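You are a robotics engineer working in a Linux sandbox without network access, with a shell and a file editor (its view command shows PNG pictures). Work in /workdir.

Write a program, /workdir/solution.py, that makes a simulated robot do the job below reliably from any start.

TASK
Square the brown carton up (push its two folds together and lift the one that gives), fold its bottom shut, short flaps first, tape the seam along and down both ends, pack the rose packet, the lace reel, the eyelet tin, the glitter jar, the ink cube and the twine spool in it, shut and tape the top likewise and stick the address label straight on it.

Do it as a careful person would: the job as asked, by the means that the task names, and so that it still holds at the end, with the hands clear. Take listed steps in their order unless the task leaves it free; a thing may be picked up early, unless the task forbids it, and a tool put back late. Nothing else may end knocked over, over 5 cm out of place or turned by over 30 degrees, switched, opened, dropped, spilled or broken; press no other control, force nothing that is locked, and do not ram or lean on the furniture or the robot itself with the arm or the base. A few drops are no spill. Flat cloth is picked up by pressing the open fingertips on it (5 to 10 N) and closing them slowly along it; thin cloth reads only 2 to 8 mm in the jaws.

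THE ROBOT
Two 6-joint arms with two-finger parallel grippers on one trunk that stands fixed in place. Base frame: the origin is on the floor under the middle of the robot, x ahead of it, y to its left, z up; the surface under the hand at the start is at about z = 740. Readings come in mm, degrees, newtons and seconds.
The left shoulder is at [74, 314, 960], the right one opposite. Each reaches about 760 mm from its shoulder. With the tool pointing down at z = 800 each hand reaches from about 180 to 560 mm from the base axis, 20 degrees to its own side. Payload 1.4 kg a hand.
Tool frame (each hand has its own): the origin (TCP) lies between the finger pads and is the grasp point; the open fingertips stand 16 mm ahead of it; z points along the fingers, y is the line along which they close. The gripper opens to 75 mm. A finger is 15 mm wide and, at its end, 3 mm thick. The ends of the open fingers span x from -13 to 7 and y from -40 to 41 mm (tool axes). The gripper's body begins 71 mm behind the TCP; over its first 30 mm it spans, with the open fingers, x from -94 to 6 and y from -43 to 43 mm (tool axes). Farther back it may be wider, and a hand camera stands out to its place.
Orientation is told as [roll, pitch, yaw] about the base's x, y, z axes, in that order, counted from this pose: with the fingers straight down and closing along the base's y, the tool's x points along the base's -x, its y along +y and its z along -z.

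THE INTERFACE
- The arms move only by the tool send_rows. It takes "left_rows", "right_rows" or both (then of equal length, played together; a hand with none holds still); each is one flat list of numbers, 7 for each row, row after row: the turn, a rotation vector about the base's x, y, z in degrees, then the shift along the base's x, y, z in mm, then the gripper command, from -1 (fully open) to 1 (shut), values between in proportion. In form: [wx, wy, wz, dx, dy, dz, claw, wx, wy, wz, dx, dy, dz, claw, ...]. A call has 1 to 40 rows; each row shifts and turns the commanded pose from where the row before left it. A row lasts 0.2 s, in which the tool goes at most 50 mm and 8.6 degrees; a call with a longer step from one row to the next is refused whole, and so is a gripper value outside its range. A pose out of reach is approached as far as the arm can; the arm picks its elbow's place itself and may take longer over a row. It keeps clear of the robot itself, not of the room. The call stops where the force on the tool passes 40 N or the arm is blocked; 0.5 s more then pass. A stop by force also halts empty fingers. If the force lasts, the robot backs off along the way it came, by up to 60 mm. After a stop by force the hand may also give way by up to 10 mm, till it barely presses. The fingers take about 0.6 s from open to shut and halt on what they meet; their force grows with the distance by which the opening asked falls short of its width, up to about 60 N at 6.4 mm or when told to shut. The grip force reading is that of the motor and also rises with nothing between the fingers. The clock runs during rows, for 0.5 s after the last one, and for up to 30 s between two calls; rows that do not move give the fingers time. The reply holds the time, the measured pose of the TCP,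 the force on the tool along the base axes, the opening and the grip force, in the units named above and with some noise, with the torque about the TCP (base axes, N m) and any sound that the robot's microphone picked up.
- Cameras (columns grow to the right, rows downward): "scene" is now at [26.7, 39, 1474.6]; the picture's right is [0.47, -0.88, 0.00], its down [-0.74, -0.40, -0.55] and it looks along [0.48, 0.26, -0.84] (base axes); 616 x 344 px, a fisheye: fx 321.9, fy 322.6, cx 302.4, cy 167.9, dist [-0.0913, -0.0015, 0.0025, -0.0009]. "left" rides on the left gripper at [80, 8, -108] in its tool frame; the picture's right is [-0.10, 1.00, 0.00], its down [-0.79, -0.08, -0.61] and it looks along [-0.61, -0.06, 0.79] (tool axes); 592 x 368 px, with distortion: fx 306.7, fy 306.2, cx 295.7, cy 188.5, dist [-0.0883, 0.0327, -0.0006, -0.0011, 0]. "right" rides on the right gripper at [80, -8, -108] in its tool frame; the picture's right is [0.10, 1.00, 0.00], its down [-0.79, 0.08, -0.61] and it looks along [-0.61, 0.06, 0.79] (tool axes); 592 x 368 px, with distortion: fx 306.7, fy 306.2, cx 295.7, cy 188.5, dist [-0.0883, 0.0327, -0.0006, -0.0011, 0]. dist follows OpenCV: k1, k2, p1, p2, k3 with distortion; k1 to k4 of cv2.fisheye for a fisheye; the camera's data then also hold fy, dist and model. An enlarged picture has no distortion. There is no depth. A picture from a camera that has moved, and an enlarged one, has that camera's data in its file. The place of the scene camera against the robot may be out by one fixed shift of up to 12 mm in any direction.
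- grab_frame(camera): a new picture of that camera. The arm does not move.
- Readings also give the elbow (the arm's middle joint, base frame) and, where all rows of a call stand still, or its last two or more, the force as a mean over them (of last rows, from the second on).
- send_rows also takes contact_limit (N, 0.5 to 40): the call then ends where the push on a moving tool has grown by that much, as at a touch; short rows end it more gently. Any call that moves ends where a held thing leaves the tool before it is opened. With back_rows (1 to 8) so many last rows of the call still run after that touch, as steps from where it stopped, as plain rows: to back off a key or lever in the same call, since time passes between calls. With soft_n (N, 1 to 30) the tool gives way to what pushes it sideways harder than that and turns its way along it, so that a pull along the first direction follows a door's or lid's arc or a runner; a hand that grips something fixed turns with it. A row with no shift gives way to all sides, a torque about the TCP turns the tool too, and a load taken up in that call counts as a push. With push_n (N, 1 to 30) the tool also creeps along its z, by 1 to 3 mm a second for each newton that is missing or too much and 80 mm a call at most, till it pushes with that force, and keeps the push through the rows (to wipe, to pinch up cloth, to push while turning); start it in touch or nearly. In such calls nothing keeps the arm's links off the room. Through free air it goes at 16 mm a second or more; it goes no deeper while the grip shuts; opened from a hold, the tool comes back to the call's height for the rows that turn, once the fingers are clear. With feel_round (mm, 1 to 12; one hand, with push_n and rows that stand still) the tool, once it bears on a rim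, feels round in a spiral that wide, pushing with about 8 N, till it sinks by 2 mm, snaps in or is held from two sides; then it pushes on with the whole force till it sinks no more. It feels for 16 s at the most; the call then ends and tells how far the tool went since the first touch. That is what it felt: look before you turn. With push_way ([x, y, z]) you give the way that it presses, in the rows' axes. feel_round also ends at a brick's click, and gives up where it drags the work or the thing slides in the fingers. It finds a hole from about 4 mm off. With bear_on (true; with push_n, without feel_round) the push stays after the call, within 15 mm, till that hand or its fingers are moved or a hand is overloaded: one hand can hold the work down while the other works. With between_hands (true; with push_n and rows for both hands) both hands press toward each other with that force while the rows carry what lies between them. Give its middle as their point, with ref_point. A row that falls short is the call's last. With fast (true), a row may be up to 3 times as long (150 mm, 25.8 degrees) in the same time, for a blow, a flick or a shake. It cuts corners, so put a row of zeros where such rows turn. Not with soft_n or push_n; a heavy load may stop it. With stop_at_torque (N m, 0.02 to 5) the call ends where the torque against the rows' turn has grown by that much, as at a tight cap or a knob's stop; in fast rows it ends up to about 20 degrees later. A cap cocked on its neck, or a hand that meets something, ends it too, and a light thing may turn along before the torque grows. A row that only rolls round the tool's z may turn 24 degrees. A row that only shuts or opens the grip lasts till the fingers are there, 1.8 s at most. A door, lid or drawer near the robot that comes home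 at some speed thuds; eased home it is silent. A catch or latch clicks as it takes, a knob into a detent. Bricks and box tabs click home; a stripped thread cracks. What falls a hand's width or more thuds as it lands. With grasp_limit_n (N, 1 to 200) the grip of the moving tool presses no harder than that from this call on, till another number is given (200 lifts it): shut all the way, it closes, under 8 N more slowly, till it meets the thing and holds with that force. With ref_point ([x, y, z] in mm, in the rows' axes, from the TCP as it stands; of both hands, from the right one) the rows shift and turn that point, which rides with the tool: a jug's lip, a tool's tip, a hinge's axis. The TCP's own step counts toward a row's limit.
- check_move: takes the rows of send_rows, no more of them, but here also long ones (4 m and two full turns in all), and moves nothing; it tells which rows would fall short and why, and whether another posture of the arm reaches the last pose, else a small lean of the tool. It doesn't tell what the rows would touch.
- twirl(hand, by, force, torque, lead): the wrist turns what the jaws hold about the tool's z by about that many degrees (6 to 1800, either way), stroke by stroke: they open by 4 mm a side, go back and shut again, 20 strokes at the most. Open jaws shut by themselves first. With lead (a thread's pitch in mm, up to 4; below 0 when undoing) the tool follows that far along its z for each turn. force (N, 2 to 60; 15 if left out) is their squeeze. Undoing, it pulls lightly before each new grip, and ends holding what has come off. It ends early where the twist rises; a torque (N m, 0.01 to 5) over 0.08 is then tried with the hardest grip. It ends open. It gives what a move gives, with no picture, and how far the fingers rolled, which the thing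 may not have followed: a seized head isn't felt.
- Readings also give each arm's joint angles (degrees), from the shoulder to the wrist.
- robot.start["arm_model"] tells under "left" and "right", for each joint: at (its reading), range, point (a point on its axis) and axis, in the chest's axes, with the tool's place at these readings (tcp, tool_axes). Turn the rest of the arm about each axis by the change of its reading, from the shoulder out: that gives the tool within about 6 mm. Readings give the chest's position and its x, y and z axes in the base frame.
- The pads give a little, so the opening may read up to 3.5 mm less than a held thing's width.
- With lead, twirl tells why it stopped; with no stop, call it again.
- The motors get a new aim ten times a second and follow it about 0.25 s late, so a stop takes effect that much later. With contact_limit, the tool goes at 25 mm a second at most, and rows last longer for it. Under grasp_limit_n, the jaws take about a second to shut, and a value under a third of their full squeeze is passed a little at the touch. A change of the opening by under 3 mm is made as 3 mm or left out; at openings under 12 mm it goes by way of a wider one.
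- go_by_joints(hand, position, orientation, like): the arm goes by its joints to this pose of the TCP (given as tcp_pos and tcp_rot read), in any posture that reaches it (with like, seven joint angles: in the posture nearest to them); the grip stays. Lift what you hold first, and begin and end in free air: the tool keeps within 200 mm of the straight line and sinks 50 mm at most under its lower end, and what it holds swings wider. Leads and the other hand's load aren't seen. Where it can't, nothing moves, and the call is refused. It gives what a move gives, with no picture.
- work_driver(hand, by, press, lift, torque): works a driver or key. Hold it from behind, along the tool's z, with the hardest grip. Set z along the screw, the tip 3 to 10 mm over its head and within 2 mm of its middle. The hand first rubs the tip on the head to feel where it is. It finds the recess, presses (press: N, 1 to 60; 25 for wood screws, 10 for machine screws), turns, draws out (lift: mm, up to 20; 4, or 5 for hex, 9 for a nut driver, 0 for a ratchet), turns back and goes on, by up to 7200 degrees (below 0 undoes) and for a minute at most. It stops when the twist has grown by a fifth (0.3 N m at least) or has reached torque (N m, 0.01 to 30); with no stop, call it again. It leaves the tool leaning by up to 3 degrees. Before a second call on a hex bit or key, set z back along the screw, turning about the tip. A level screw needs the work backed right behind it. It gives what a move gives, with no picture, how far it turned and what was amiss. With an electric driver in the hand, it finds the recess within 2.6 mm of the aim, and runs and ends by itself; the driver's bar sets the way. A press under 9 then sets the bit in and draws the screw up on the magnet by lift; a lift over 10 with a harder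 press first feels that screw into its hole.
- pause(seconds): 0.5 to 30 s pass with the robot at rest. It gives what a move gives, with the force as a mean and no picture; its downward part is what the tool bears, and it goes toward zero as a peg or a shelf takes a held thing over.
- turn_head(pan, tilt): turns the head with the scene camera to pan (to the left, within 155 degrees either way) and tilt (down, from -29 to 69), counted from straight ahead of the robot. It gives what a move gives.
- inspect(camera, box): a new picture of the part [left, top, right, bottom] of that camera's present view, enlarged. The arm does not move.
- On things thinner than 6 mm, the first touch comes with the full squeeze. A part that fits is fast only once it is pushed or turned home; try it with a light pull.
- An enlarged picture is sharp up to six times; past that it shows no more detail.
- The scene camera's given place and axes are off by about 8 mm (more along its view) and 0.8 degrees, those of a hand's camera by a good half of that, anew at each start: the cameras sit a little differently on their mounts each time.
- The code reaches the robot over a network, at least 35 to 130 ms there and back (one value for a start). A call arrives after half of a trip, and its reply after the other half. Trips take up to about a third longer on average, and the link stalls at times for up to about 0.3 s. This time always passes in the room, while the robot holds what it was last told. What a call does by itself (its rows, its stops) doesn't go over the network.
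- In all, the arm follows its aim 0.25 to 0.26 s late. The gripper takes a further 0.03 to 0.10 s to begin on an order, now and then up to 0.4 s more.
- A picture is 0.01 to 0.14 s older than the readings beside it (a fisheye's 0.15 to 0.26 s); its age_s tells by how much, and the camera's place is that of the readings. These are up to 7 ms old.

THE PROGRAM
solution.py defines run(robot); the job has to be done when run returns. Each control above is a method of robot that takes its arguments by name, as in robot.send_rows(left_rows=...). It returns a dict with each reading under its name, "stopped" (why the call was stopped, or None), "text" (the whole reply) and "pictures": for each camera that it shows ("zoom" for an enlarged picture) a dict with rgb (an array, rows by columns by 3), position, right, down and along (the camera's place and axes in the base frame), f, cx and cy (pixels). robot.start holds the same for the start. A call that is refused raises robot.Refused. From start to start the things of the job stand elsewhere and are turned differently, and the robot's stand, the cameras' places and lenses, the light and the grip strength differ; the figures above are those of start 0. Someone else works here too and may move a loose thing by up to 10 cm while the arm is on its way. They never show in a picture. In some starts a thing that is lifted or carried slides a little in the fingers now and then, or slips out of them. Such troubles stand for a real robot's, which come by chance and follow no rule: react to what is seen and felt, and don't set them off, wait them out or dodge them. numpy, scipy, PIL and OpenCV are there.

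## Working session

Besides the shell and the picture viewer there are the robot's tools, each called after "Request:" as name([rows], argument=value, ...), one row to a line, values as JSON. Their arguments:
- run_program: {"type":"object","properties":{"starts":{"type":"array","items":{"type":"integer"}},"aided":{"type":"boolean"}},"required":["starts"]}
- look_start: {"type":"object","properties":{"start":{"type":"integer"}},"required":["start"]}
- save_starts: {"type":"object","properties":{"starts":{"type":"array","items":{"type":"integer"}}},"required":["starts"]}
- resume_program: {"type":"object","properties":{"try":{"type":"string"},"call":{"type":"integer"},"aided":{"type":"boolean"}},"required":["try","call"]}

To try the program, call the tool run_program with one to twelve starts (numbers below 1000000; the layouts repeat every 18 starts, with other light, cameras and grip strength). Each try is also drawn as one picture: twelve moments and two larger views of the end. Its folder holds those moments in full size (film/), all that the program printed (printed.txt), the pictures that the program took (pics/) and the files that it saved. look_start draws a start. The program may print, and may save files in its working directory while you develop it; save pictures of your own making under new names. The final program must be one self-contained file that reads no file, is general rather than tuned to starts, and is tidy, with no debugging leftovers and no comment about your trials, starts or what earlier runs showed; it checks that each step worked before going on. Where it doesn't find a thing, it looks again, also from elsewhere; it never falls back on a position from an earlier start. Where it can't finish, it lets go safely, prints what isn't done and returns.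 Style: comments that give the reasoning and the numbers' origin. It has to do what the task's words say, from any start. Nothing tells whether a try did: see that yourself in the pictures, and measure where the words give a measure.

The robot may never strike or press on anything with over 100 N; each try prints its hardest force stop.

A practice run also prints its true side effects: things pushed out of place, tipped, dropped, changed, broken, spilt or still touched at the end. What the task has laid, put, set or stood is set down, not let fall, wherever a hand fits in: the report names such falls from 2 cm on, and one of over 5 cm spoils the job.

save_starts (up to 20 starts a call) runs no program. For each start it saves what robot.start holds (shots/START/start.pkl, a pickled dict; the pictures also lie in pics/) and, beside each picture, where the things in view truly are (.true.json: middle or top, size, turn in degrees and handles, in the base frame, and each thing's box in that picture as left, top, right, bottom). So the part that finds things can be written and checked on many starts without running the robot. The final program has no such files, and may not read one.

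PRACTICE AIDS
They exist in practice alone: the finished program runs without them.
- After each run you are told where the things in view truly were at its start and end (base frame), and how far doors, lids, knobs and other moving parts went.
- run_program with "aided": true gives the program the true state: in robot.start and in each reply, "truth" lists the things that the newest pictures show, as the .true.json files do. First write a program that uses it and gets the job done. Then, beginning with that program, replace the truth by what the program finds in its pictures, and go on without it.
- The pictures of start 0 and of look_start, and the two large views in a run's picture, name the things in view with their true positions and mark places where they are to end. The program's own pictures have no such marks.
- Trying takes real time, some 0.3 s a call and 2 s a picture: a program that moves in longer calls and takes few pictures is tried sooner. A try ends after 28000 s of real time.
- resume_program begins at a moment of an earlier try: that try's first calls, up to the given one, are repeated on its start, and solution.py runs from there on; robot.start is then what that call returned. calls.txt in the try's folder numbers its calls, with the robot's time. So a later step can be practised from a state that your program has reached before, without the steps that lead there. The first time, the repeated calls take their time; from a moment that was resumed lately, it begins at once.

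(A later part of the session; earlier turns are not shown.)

```bash
cd /workdir; ls runs | tail -15; wc -l src/*
```

```text
054_start8
055_start0
055_start4
056_start0
057_start0
058_start0
059_start0
060_start0
061_start0
062_start0
063_start0
064_start0
065_start0
066_start0
067_start0
   129 src/01_head.py
   198 src/02_arm.py
   223 src/03_rig.py
    84 src/04_view.py
    77 src/05_carton.py
   268 src/06_eyes.py
   224 src/07_things.py
    67 src/08_setup.py
   210 src/09_handling.py
   197 src/10_flat.py
   134 src/11_fold.py
   166 src/12_tape.py
   131 src/13_pack.py
  2108 total
```

```bash
cd /workdir; ls runs/067_start0 runs/067_start0/* | head -80; cat runs/067_start0/out.txt | cut -c1-220 | head -150
```

```text
runs/067_start0/c341.pkl
runs/067_start0/c341.png
runs/067_start0/c353.pkl
runs/067_start0/c353.png
runs/067_start0/c363.pkl
runs/067_start0/c363.png
runs/067_start0/calls.txt
runs/067_start0/film.png
runs/067_start0/k_back.pkl
runs/067_start0/k_fail.pkl
runs/067_start0/k_flip.pkl
runs/067_start0/k_seeW.pkl
runs/067_start0/k_seeX.pkl
runs/067_start0/m329_hanging.png
runs/067_start0/m331_twisted.png
runs/067_start0/m333_low.png
runs/067_start0/m335_down.png
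runs/067_start0/m342_seen.png
runs/067_start0/m354_seen.png
runs/067_start0/m364_seen.png
runs/067_start0/m369_fail.png
runs/067_start0/out.txt
runs/067_start0/printed.txt
runs/067_start0/solution.py

runs/067_start0:
c341.pkl
c341.png
c353.pkl
c353.png
c363.pkl
c363.png
calls.txt
film
film.png
k_back.pkl
k_fail.pkl
k_flip.pkl
k_seeW.pkl
k_seeX.pkl
m329_hanging.png
m331_twisted.png
m333_low.png
m335_down.png
m342_seen.png
m354_seen.png
m364_seen.png
m369_fail.png
out.txt
pics
printed.txt
solution.py

runs/067_start0/film:
00_644s.png
01_645s.png
02_667s.png
03_671s.png
04_677s.png
05_681s.png
06_694s.png
07_694s.png
08_724s.png
09_741s.png
10_750s.png
11_751s.png

runs/067_start0/pics:
374_scene.json
374_scene.png
383_scene.json
383_scene.png
385_scene.json
385_scene.png
387_scene.json
387_scene.png
389_scene.json
389_scene.png
394_scene.json
394_scene.png
  @ hanging 329 t667 [393.0, -92.0, 885.0] 179.0 89 bbf=90.4 fbf=90.3 lw=87.8 rbf=95.6 rw=87.8 | l [-3.5 -0.3  1.2] F[ 1.  5. -1.] w0.0 | r [-1.6 -0.7 -0.3] F[-0. -7. -3.] w0.0
  @ twisted 331 t671 [384.0, -93.0, 883.0] -178.0 89 fbf=90.3 bbf=90.4 lw=87.8 lbf=93.9 | l [-1.6 -0.   2.5] F[-4.  4. -1.] w0.0 | r [ 0.6 -0.7 -1.6] F[ 1. -5. -0.] w0.0
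  @ low 333 t677 [426.0, -92.0, 837.0] -179.0 89 fbf=90.3 bbf=90.4 lbf=93.4 lw=87.8 | l [-2.7 -1.   4.9] F[-5.  6. -1.] w0.0 | r [-2.  -1.1 -0.8] F[-7. -5.  0.] w0.0
  @ down 335 t681 [409.0, -92.0, 797.0] -178.0 89 fbf=90.3 bbf=90.4 lbf=93.3 lw=87.8 | l [-1.1 -0.5  5. ] F[-1.  6.  1.] w0.0 | r [ 0.6  0.2 -1.6] F[-0. -6.  0.] w0.0
== flip call 337 t684
  see 341 [398.7 -11.3] 1.1 corner 92.4 [0. 1.] [0.4 0.2] score 0.96 off 30 0
  @ seen 342 t693 [407.0, -93.0, 792.0] -178.0 90
== seeW call 342 t693
== back call 351 t718
  see 353 [350.7 -11. ] -89.9 corner 92.2 [1.  0.9] [0.4 1.5] score 0.99 off 6 0
  @ seen 354 t724 [266.0, -11.0, 792.0] 91.0 90
== seeX call 354 t724
  pick lace reel left 0 True 53.2 score 0.73 362
  see 363 [350.3 -11.3] -89.7 corner 92.2 [1.2 0.8] [0.4 1.6] score 1.00 off 0 0
  @ seen 364 t740 [266.0, -12.0, 792.0] 91.0 90 rw=87.8 rbf=93 fbf=90.3 bbf=90.3 | l [ 0.5 -0.5 -0.4] F[ 0.  1. -1.] w53.2
   ! stopped 368 stopped in row 8 (left hand): the force on the tool passed its limit at 43 N (the readings are from 
  File "solution.py", line 2108, in pack
  File "solution.py", line 2078, in pack_thing
  File "solution.py", line 423, in move
  File "solution.py", line 2160, in follow
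  File "solution.py", line 419, in follow
<run_path>.Trouble: a move was cut short (stopped in row 8 (left hand): the force on the tool passed its limit at 43 N (the readings are from after the stop); the commanded pose is now the measured on
  @ fail 369 t750 [277.0, -147.0, 792.0] 94.0 90 rw=87.8 rtf=74 rbf=92.7 bbf=90.3 fbf=90.3 | l [0. 0. 0.] F[-1.  1.  8.] w53.0
== fail call 369 t750
real 139
```

```bash
cd /workdir; cat src/01_head.py src/02_arm.py src/03_rig.py
```

```text
"""Erects a flat carton, tapes its bottom, packs six things, tapes its top and labels it.

Units are mm, degrees and newtons, in the robot's base frame.  The program has four layers:
the arms (kinematics and an error model), the rig (moves, with collision checks), the eyes
(models fitted to pictures, which also calibrate arms and cameras) and the job's steps.
"""
import copy
import itertools

import cv2
import numpy as np
from scipy.ndimage import gaussian_filter1d
from scipy.spatial.transform import Rotation

EX, EY, EZ = np.eye(3)
ZERO = np.zeros(3)
TABLE = 740.0


class Trouble(Exception):
    """A step did not work out; the message says what was seen or felt."""


# ------------------------------------------------------------------------------- geometry

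def vec(*values):
    return np.array(values, float)


def norm(v):
    return np.linalg.norm(v, axis=-1)


def unit(v):
    return v / norm(v)[..., None]


def spin(turn_vector):
    """Rotation matrix (or matrices) for a rotation vector in degrees."""
    return Rotation.from_rotvec(np.radians(turn_vector)).as_matrix()


def turn(axis, degrees):
    return spin(np.multiply.outer(degrees, axis))


def turn_between(start, end):
    """Rotation vector, in degrees, that takes one set of axes to another."""
    return np.degrees(Rotation.from_matrix(end @ start.T).as_rotvec())


def sin(degrees):
    return np.sin(np.radians(degrees))


def cos(degrees):
    return np.cos(np.radians(degrees))


def heading(yaw):
    return vec(cos(yaw), sin(yaw), 0)


def yaw_of(v):
    return float(np.degrees(np.arctan2(v[1], v[0])))


def wrap(degrees, period=360):
    return (degrees + period / 2) % period - period / 2


def at_height(point, z):
    return vec(point[0], point[1], z)


def grid(*ticks):
    return np.stack(np.meshgrid(*ticks, indexing="ij"), -1).astype(float)


def tool_axes(along, camera_side):
    """Tool axes with the fingers along one direction and the camera toward another."""
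    z = unit(along)
    x = unit(camera_side - (camera_side @ z) * z)
    return np.c_[x, np.cross(z, x), z]


def leaning(toward, lean, camera_side=None):
    """Fingers that point down and, by `lean`, toward a level direction; camera underneath."""
    along = toward * sin(lean) - EZ * cos(lean)
    return tool_axes(along, -toward if camera_side is None else camera_side)


class Place:
    """A frame on the table: u along a thing, v to the left of that, z the height as it is."""

    def __init__(self, centre, yaw):
        self.centre, self.yaw = at_height(centre, 0), float(yaw)
        self.u, self.v = heading(yaw), heading(yaw + 90)
        self.axes = np.c_[self.u, self.v, EZ]

    def __call__(self, u, v, z):
        return self.centre + self.axes @ vec(u, v, z)

    def moved(self, values):
        """Shifted by x and y, and turned."""
        return Place(self.centre + at_height(values, 0), self.yaw + values[2])

    def off(self, other):
        """Distance and turn to another place."""
        return norm(other.centre - self.centre), abs(wrap(other.yaw - self.yaw))


class Block:
    """A box in space: something to keep clear of, or a plate of the carton."""

    def __init__(self, centre, axes, half):
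        self.centre, self.axes, self.half = centre, axes, np.asarray(half, float)

    def distance(self, points):
        beyond = np.abs((points - self.centre) @ self.axes) - self.half
        return norm(np.maximum(beyond, 0)) + np.minimum(beyond.max(-1), 0)

    def entry(self, origin, rays):
        """How far along each ray from `origin` the box begins; infinite for a miss."""
        start = (origin - self.centre) @ self.axes
        slope = 1 / (rays @ self.axes + 1e-12)
        a, b = (-self.half - start) * slope, (self.half - start) * slope
        near, far = np.minimum(a, b).max(-1), np.maximum(a, b).min(-1)
        return np.where((near <= far) & (near > 0), near, np.inf)


# ----------------------------------------------------------------------------------- arms

# The left arm as robot.start["arm_model"] gives it, at the joint angles REFERENCE: a point
# on each joint's axis, then the middle between the fingertips.  The right arm mirrors it.
REFERENCE = vec(0, 0, 90, 0, 90, 0)
JOINT_POINTS = vec((60, 300, 919), (80, 300, 960), (80, 300, 1224), (325, 300, 1284),
                   (399, 300, 1284), (434, 300, 1284), (581.3, 300, 1240))
TOOL_AT_REFERENCE = vec((0, 0, 1), (0, 1, 0), (-1, 0, 0))
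LOWEST, HIGHEST = vec(-148, -88, 2, -88, 2, -118), vec(173, 118, 175, 88, 178, 118)
TIP_AHEAD = 16.0                      # of the TCP; all aims here are for the fingertips
FULL_OPEN = 75.0
PARKED = vec(-65, 0, 85, 80, 90, 0)   # swung outward, off the scene camera's view of the work

# Degrees per N m.  GIVE is how far a joint's reading yields to a load (measured by pressing
# on the table); SAG is the bending beyond the reading, a first guess for the calibration.
GIVE = vec(0.1, 0.1, 0.15, 2.6, 3.8, 5.0)
SAG = vec(0.04, 0.04, 0.05, 0.3, 0.5, 0.4)
PLAY = vec(0, 0, 0, 0.17, 0.17, 0)    # degrees that the wrist's gears shift when a load turns over
LINK_MASSES = (1.47, 0.98, 0.47, 0.4, 0.8)     # kg, upper arm to gripper


class Aim:
    """Where a hand is to rest, and the force and torque that it exerts there."""

    def __init__(self, tip, axes, force=ZERO, torque=ZERO):
        self.tip, self.axes, self.force, self.torque = tip, axes, force, torque

    def pushing(self, force, point=None):
        """The same aim with one more force, exerted at `point` or else at the tips."""
        lever = ZERO if point is None else (point - self.tip) / 1000
        return Aim(self.tip, self.axes, self.force + force, self.torque + np.cross(lever, force))

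    def shifted(self, shift):
        return Aim(self.tip + shift, self.axes, self.force, self.torque)

    def back(self, distance):
        return Aim(self.tip - distance * self.axes[:, 2], self.axes)

    def slack(self):
        return Aim(self.tip, self.axes)

    def toward(self, other, share):
        def mix(a, b):
            return a + share * (b - a)
        axes = spin(share * turn_between(self.axes, other.axes)) @ self.axes
        return Aim(mix(self.tip, other.tip), axes, mix(self.force, other.force),
                   mix(self.torque, other.torque))


def finger_offset(axes, which):
    """From the middle between the open fingertips to the tip on the tool's +y or -y side."""
    return axes @ vec(-3, 39 * which, 0)


def finger_aim(point, axes, which):
    return Aim(point - finger_offset(axes, which), axes)


class Arm:
    """One arm.  True joint angles are the readings plus offsets plus bending under load."""

    def __init__(self, name, side):
        self.name, self.side = name, side
        self.points = JOINT_POINTS * vec(1, side, 1)
        self.pivots = vec((0, 0, -side), EY, EY, EY, (0, 0, side), (-side, 0, 0))
        self.offsets, self.sag = np.zeros(6), SAG.copy()
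        self.trunk = np.eye(3), ZERO  # turn and shift from the robot's own frame to the true one
        self.reading = None           # joint angles as last read
        self.told = None              # TCP and axes as last commanded
        self.aim = None
        self.trim = np.zeros(6)       # added to commands against joint friction
        self.jaws = FULL_OPEN         # opening asked for
        self.width = FULL_OPEN        # opening as read
        self.cargo = np.zeros((0, 4))  # balls round what it carries: tool x, y, z and radius

    def chain(self, joints, as_read=False):
        """Fingertip, tool axes, joint points and joint axes, for one posture or many."""
        joints = np.asarray(joints) - REFERENCE
        turned, shift = (np.eye(3), ZERO) if as_read else self.trunk
        axes = np.broadcast_to(turned, joints.shape[:-1] + (3, 3))
        point = np.broadcast_to(turned @ self.points[0] + shift, joints.shape[:-1] + (3,))
        points, pivots = [], []
        for i in range(6):
            points.append(point)
            pivots.append(axes @ self.pivots[i])
            axes = axes @ turn(self.pivots[i], joints[..., i])
            point = point + axes @ (self.points[i + 1] - self.points[i])
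        return point, axes @ TOOL_AT_REFERENCE, np.stack(points, -2), np.stack(pivots, -2)

    def solve(self, tip, axes, as_read=False):
        """Joint angles for a pose, and the degrees left to the nearest limit of reach."""
        if not as_read:
            tip, axes = (tip - self.trunk[1]) @ self.trunk[0], self.trunk[0].T @ axes
        wrist = tip - axes @ vec(44, 0, 182.3) - at_height(self.points[0], 960)
        swing = yaw_of(wrist)
        along = turn(EZ, -swing) @ axes[:, 2]
        sideways = np.degrees(np.arcsin(np.clip(along[1], -1, 1)))
        dip = (np.degrees(np.arctan2(-along[2], along[0])) + 90) % 360 - 90
        out, up = np.hypot(*wrist[:2]) - 20 - 74 * cos(dip), wrist[2] + 74 * sin(dip)
        upper, fore = 264.0, np.hypot(245, 60)
        bend = np.arccos(np.clip((out**2 + up**2 - upper**2 - fore**2) / (2 * upper * fore), -1, 1))
        shoulder = np.degrees(np.arctan2(out, up)
                              - np.arctan2(fore * np.sin(bend), upper + fore * np.cos(bend)))
        elbow = np.degrees(bend + np.arctan2(60, 245))
        rest = (turn(EZ, swing) @ turn(EY, dip) @ turn(EZ, sideways)).T @ axes @ TOOL_AT_REFERENCE.T
        roll = np.degrees(np.arctan2(rest[2, 1], rest[1, 1]))
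        joints = vec(-self.side * swing, shoulder, elbow, dip - shoulder - elbow + 90,
                     90 + self.side * sideways, -self.side * roll)
        stretch_left = (upper + fore - np.hypot(out, up)) / 2
        return joints, min((joints - LOWEST).min(), (HIGHEST - joints).min(), stretch_left)

    def torques(self, joints, aim=None):
        """Joint torques (N m) from the arm's own weight, and from what the hand exerts."""
        tip, axes, points, pivots = self.chain(joints)
        middles = [(points[i] + points[i + 1]) / 2 for i in (1, 2, 3)]
        middles += [0.3 * points[4] + 0.7 * points[5], tip - axes @ vec(35, 0, 116)]
        weight = np.zeros((6, 3))
        for i, (mass, middle) in enumerate(zip(LINK_MASSES, middles)):
            weight[:i + 2] += np.cross(middle - points[:i + 2], -9.81 * mass * EZ) / 1000
        exerted = ZERO if aim is None else np.cross(tip - points, aim.force) / 1000 + aim.torque
        return (pivots * weight).sum(1), (pivots * exerted).sum(1)

    def error(self, load):
        """True joint angles less their readings, under these torques."""
        return self.offsets + self.sag * load + PLAY * np.tanh(load / 0.1)

    def command(self, joints, aim):
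        """What to ask of the soft joints so that they truly rest at `joints` under a load."""
        weight, exerted = self.torques(joints, aim)
        return joints - self.error(weight - exerted) + GIVE * exerted + self.trim

    @property
    def load(self):
        return np.subtract(*self.torques(self.reading, self.aim))

    @property
    def joints(self):
        return self.reading + self.error(self.load)

    @property
    def pose(self):
        return Aim(*self.chain(self.joints)[:2])

    @property
    def lag(self):
        """How far the fingertips stand from their aim."""
        return self.pose.tip - self.aim.tip

    def compliance(self):
        """Millimetres that the fingertips yield to a newton, as a matrix."""
        tip, _, points, pivots = self.chain(self.joints)
        levers = np.cross(pivots, tip - points)
        return levers.T @ (levers * np.radians(GIVE)[:, None]) / 1000

    def balls(self, joints, width=None):
        """Centres and radii of balls that cover the arm from the elbow on, with its cargo."""
        tip, axes, points, _ = self.chain(joints)
        half = (self.width if width is None else width) / 2
        hand = [(80, 8 * self.side, -124, 22), (35, 0, -124, 16), (-44, 0, -122, 38)]
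        for s in (-1, 1):
            hand += [(-5, s * (half + 2), -8, 10), (-14, s * (half + 7), -35, 20),
                     (-18, s * (half + 8), -65, 23), (-62, s * (half + 8), -68, 23),
                     (-18, s * 22, -88, 25), (-70, s * 22, -88, 25)]
        hand = np.r_[vec(*hand), self.cargo]
        elbow, wrist = points[..., 2:3, :], points[..., 3:4, :]
        forearm = elbow + vec(0, 0.35, 0.7)[:, None] * (wrist - elbow)
        in_hand = tip[..., None, :] + hand[:, :3] @ np.swapaxes(axes, -1, -2)
        return (np.concatenate([forearm, points[..., 3:, :], in_hand], -2),
                np.r_[52, 48, 46, 42, 32, 38, hand[:, 3]])

    def body_gap(self, joints):
        """Room to the robot's own base plate, mast and shoulders, as check_move reckons it."""
        tip, axes, points, _ = self.chain(joints, as_read=True)
        hand = vec((-44, 0, -126), (80, 8 * self.side, -124), (-90, 0, -76), (0, 0, 0),
                   (-44, 43, -86), (-44, -43, -86))
        centres = np.concatenate([points[..., 2:4, :].mean(-2, keepdims=True), points[..., 3:, :],
                                  tip[..., None, :] + hand @ np.swapaxes(axes, -1, -2)], -2)
        x, y, z = np.moveaxis(centres, -1, 0)
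        plate = (np.hypot(np.maximum(x - 174, 0), np.maximum(z - 853, 0))
                 + np.minimum(np.maximum(x - 174, z - 853), 0))
        mast = np.hypot(x + 35, y) - 32
        shoulder = np.hypot(np.hypot(x - 60, np.abs(y) - 300), np.maximum(z - 980, 0)) - np.where(y * self.side > 0, 66, 110)
        radii = vec(49, 33, 19, 37, 35, 16, 13, 18, 28, 28)
        return (np.minimum(np.minimum(plate, mast), shoulder) - radii).min(-1)

    def room(self, *aims):
        """The least that any of the aims leaves to a joint's limit (degrees) or the body (mm)."""
        least = np.inf
        for aim in aims:
            joints, margin = self.solve(aim.tip, aim.axes)
            if margin > 0:
                asked = self.command(joints, aim) - self.trim
                margin = min(margin, (asked - LOWEST).min(), (HIGHEST - asked).min(),
                             self.body_gap(asked) - 5)
            least = min(least, margin)
        return least


# ---------------------------------------------------------------------------------- moves

ROW_SHIFT, ROW_TURN = 45.0, 8.0       # just inside what one row of send_rows may do
CLUTTER = TABLE + 80                  # nothing that lies on the table is taller than this


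def read_pose(reply, arm):
    turned = Rotation.from_euler("xyz", reply[arm.name + "_tcp_rot"], degrees=True)
    return vec(*reply[arm.name + "_tcp_pos"]), turned.as_matrix() * vec(-1, 1, -1)


class Rig:
    """Moves the two arms to aims in the true frame, and keeps track of what they were told."""

    def __init__(self, robot):
        self.robot = robot
        self.left, self.right = self.arms = Arm("left", 1), Arm("right", -1)
        self.obstacles = {}           # name: list of Blocks that travel keeps clear of
        self.terrain = None
        self.sounds = []
        self.read(robot.start)
        for arm in self.arms:
            self.forget_aim(arm)

    def read(self, reply):
        """Takes in a reply.  Joint angles come from the TCP's pose, which is read more finely."""
        for arm in self.arms:
            point, axes = read_pose(reply, arm)
            arm.reading = arm.solve(point + TIP_AHEAD * axes[:, 2], axes, as_read=True)[0]
            arm.width = reply[arm.name + "_gripper_width"]
        self.sounds += [line for line in reply.get("text", "").splitlines() if "heard" in line]
        self.reply = reply
        return reply

    def forget_aim(self, arm, told=None):
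        """After a stop the robot goes on from where the hand is, and so must we."""
        arm.told = told or read_pose(self.reply, arm)
        arm.aim, arm.trim = None, np.zeros(6)
        arm.aim = arm.pose

    def heard(self, word):
        return sum(line.count(word) for line in self.sounds)

    def send(self, commands, **options):
        """Plays joint commands, one a row, for one arm or both; False if the robot stopped."""
        poses = {}
        for arm, joints in commands.items():
            tips, axes = arm.chain(np.array(joints), as_read=True)[:2]
            poses[arm] = [arm.told] + list(zip(tips - TIP_AHEAD * axes[..., 2], axes))
        rows = {arm: [] for arm in commands}
        for i in range(len(joints)):
            steps = {arm: np.r_[turn_between(p[i][1], p[i + 1][1]), p[i + 1][0] - p[i][0]]
                     for arm, p in poses.items()}
            parts = 1 + int(max(max(norm(s[:3]) / ROW_TURN, norm(s[3:]) / ROW_SHIFT)
                                for s in steps.values()))
            for arm, step in steps.items():
                rows[arm] += [np.r_[step / parts, 1 - 2 * arm.jaws / FULL_OPEN]] * parts
        for first in range(0, len(rows[arm]), 40):
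            lists = {arm.name + "_rows": np.round(r[first:first + 40], 4).ravel().tolist()
                     for arm, r in rows.items()}
            reply = self.read(self.robot.send_rows(**lists, **options))
            if reply["stopped"] or "out of reach" in reply["text"]:
                for arm in commands:
                    self.forget_aim(arm)
                return False
        for arm in commands:
            arm.told = poses[arm][-1]
        return True

    def follow(self, paths, step=10, rest=0, may_stop=False, **options):
        """Takes hands in straight lines through lists of aims, in time with each other."""
        commands = {arm: [] for arm in paths}
        for i in range(max(map(len, paths.values()))):
            legs = {arm: (([arm.aim] + path)[min(i, len(path))], path[min(i, len(path) - 1)])
                    for arm, path in paths.items()}
            count = 1 + int(max(max(norm(b.tip - a.tip), 3 * norm(turn_between(a.axes, b.axes)),
                                    2 * norm(b.force - a.force)) for a, b in legs.values()) / step)
            for arm, (start, end) in legs.items():
                for k in range(1, count + 1):
                    aim = start.toward(end, k / count)
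                    joints, margin = arm.solve(aim.tip, aim.axes)
                    if margin < -1:
                        raise Trouble(f"the {arm.name} hand cannot reach {aim.tip.round()}")
                    commands[arm].append(np.clip(arm.command(joints, aim), LOWEST + 0.5, HIGHEST - 0.5))
        for arm, path in paths.items():
            arm.aim = path[-1]
            commands[arm] += commands[arm][-1:] * rest
        arrived = self.send(commands, **options)
        if not arrived and not may_stop:
            raise Trouble(f"a move was cut short ({self.reply['stopped'] or 'out of reach'})")
        return arrived

    def move(self, arm, *aims, **options):
        return self.follow({arm: list(aims)}, **options)

    def shift(self, arm, shift, **options):
        return self.move(arm, arm.aim.shifted(shift), **options)

    def settle(self, *arms, within=0.7):
        """Joint friction leaves a free hand a few mm off its aim: nudge the joints until not."""
        for _ in range(4):
            off = [arm for arm in arms if norm(arm.lag) > within]
            if not off:
                return
            for arm in off:
                missing = arm.solve(arm.aim.tip, arm.aim.axes)[0] - arm.joints
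                arm.trim = np.clip(arm.trim + 0.8 * missing, -3, 3)
            self.follow({arm: [arm.aim] for arm in off})

    def bear(self, arm, aim, force):
        """Presses on a surface that should lie at an aim; tells how far off it was met.

        The wrist is soft in one way only, so a hand that is told to go into a surface presses
        far harder than meant.  Hence it touches lightly first and takes that place for its aim.
        """
        self.move(arm, aim.shifted(2 * unit(force)).pushing(3 * unit(force)), step=3, rest=1)
        self.move(arm, Aim(arm.pose.tip, aim.axes).pushing(force), step=6, rest=1)
        return arm.aim.tip - aim.tip

    def lift_off(self, arm, shift):
        """Takes the force off a hand where it stands, so that it drags nothing along, and leaves."""
        here = Aim(arm.pose.tip, arm.aim.axes)
        self.move(arm, here, here.shifted(6 * unit(shift)), step=4)
        self.move(arm, here.shifted(shift), step=25)

    def push_home(self, arm, most, within=2):
        """A hand that slides a load stays behind its aim: adds level force, up to `most`, till it is there."""
        for _ in range(5):
            if norm(arm.lag[:2]) < within or norm(arm.aim.force[:2]) > most:
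                return
            missing = at_height(np.linalg.solve(arm.compliance()[:2, :2], -arm.lag[:2]), 0)
            self.move(arm, arm.aim.pushing(missing * min(1, 3 / norm(missing))), rest=1)

    def grip(self, arm, opening, force=200):
        """Sets the jaws and waits for them; returns the opening as read."""
        arm.jaws = opening
        self.move(arm, arm.aim, rest=5, grasp_limit_n=force)
        return arm.width

    def wait(self, seconds):
        self.read(self.robot.pause(seconds=seconds))

    def gap(self, arm, joints, width=None, floor=CLUTTER, ignore=()):
        """Room between an arm, in one posture or many, and everything that it must not touch."""
        centres, radii = arm.balls(joints, width)
        other = self.right if arm is self.left else self.left
        others, other_radii = other.balls(other.joints)
        room = (norm(centres[..., None, :] - others) - other_radii).min(-1)
        room = np.minimum(room, centres[..., 2] - floor)
        if self.terrain:
            room = np.minimum(room, self.terrain.distance(centres))
        for name, blocks in self.obstacles.items():
            for block in blocks if name not in ignore else ():
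                room = np.minimum(room, block.distance(centres))
        return np.minimum((room - radii).min(-1), arm.body_gap(joints))

    def route(self, arm, start, end, width):
        """A free path in joint space: trees grow from both ends till they meet, then corners are cut."""
        def apart(a, b):
            return norm((a - b) * (1, 1, 1, 0.5, 0.5, 0.3))

        def passable(a, b):
            # An end of the path may lie close to the work; the margin grows away from it.
            postures = np.linspace(a, b, 3 + int(apart(a, b) / 2.5))
            allowed = [room + apart(postures, e) / 3 - 1 for e, room in ends]
            return (self.gap(arm, postures, width) > np.minimum(np.minimum(*allowed), 12)).all()

        def nearest(paths, posture):
            return paths[np.argmin(apart(np.array([path[-1] for path in paths]), posture))]

        ends = [(e, self.gap(arm, e, width)) for e in (start, end)]
        if passable(start, end):
            return [start, end]
        random, trees = np.random.default_rng(0), ([[start]], [[end]])
        for i in range(3000):
            own, other = trees[i % 2], trees[1 - i % 2]
            target = start + random.random() * (end - start) + random.normal(size=6) * random.uniform(3, 45)
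            target = np.clip(target, LOWEST + 6, HIGHEST - 6)
            path = nearest(own, target)
            way = path[-1] + (target - path[-1]) * min(1, random.uniform(5, 30) / apart(target, path[-1]))
            if passable(path[-1], way):
                own.append(path + [way])
                if passable(way, nearest(other, way)[-1]):
                    corners = (own[-1] + nearest(other, way)[::-1])[::-1 if i % 2 else 1]
                    break
        else:
            raise Trouble(f"the {arm.name} arm finds no free way")
        for _ in range(40):
            i = random.integers(1, max(len(corners) - 1, 2))
            if len(corners) > 2 and passable(corners[i - 1], corners[i + 1]):
                del corners[i]
            elif len(corners) > 2:
                way = corners[i] + random.uniform(0.1, 0.5) * (corners[i + random.choice((-1, 1))] - corners[i])
                if passable(corners[i - 1], way) and passable(way, corners[i + 1]):
                    corners[i] = way
        return corners

    def travel(self, arm, aim, opening=None):
        """Swings an arm through free air to an aim, setting the jaws on the way."""
        end, margin = arm.solve(aim.tip, aim.axes)
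        if margin < 0:
            raise Trouble(f"the {arm.name} hand cannot reach {aim.tip.round()}")
        start, before = arm.joints, arm.aim
        corners = self.route(arm, start, end, max(arm.width, opening or 0))
        postures = []
        for a, b in zip(corners, corners[1:]):
            tips, axes = arm.chain(np.linspace(a, b, 9))[:2]
            swing = max(norm(turn_between(axes[i], axes[i + 1])) for i in range(8))
            count = 1 + int(8 * max(norm(np.diff(tips, axis=0)).max() / 38, swing / 7))
            postures += list(np.linspace(a, b, count + 1)[1:])
        arm.jaws = arm.jaws if opening is None else opening
        arm.aim, arm.trim = aim, np.zeros(6)
        commands = [np.clip(arm.command(joints, before.toward(aim, (i + 1) / len(postures))),
                            LOWEST + 0.5, HIGHEST - 0.5) for i, joints in enumerate(postures)]
        if not self.send({arm: commands + commands[-1:] * 2}):
            raise Trouble(f"the {arm.name} arm was stopped on its way")

    def park(self, *arms):
        for arm in arms or self.arms:
            if np.abs(arm.joints - PARKED).max() > 5:
                self.travel(arm, Aim(*arm.chain(PARKED)[:2]))
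```

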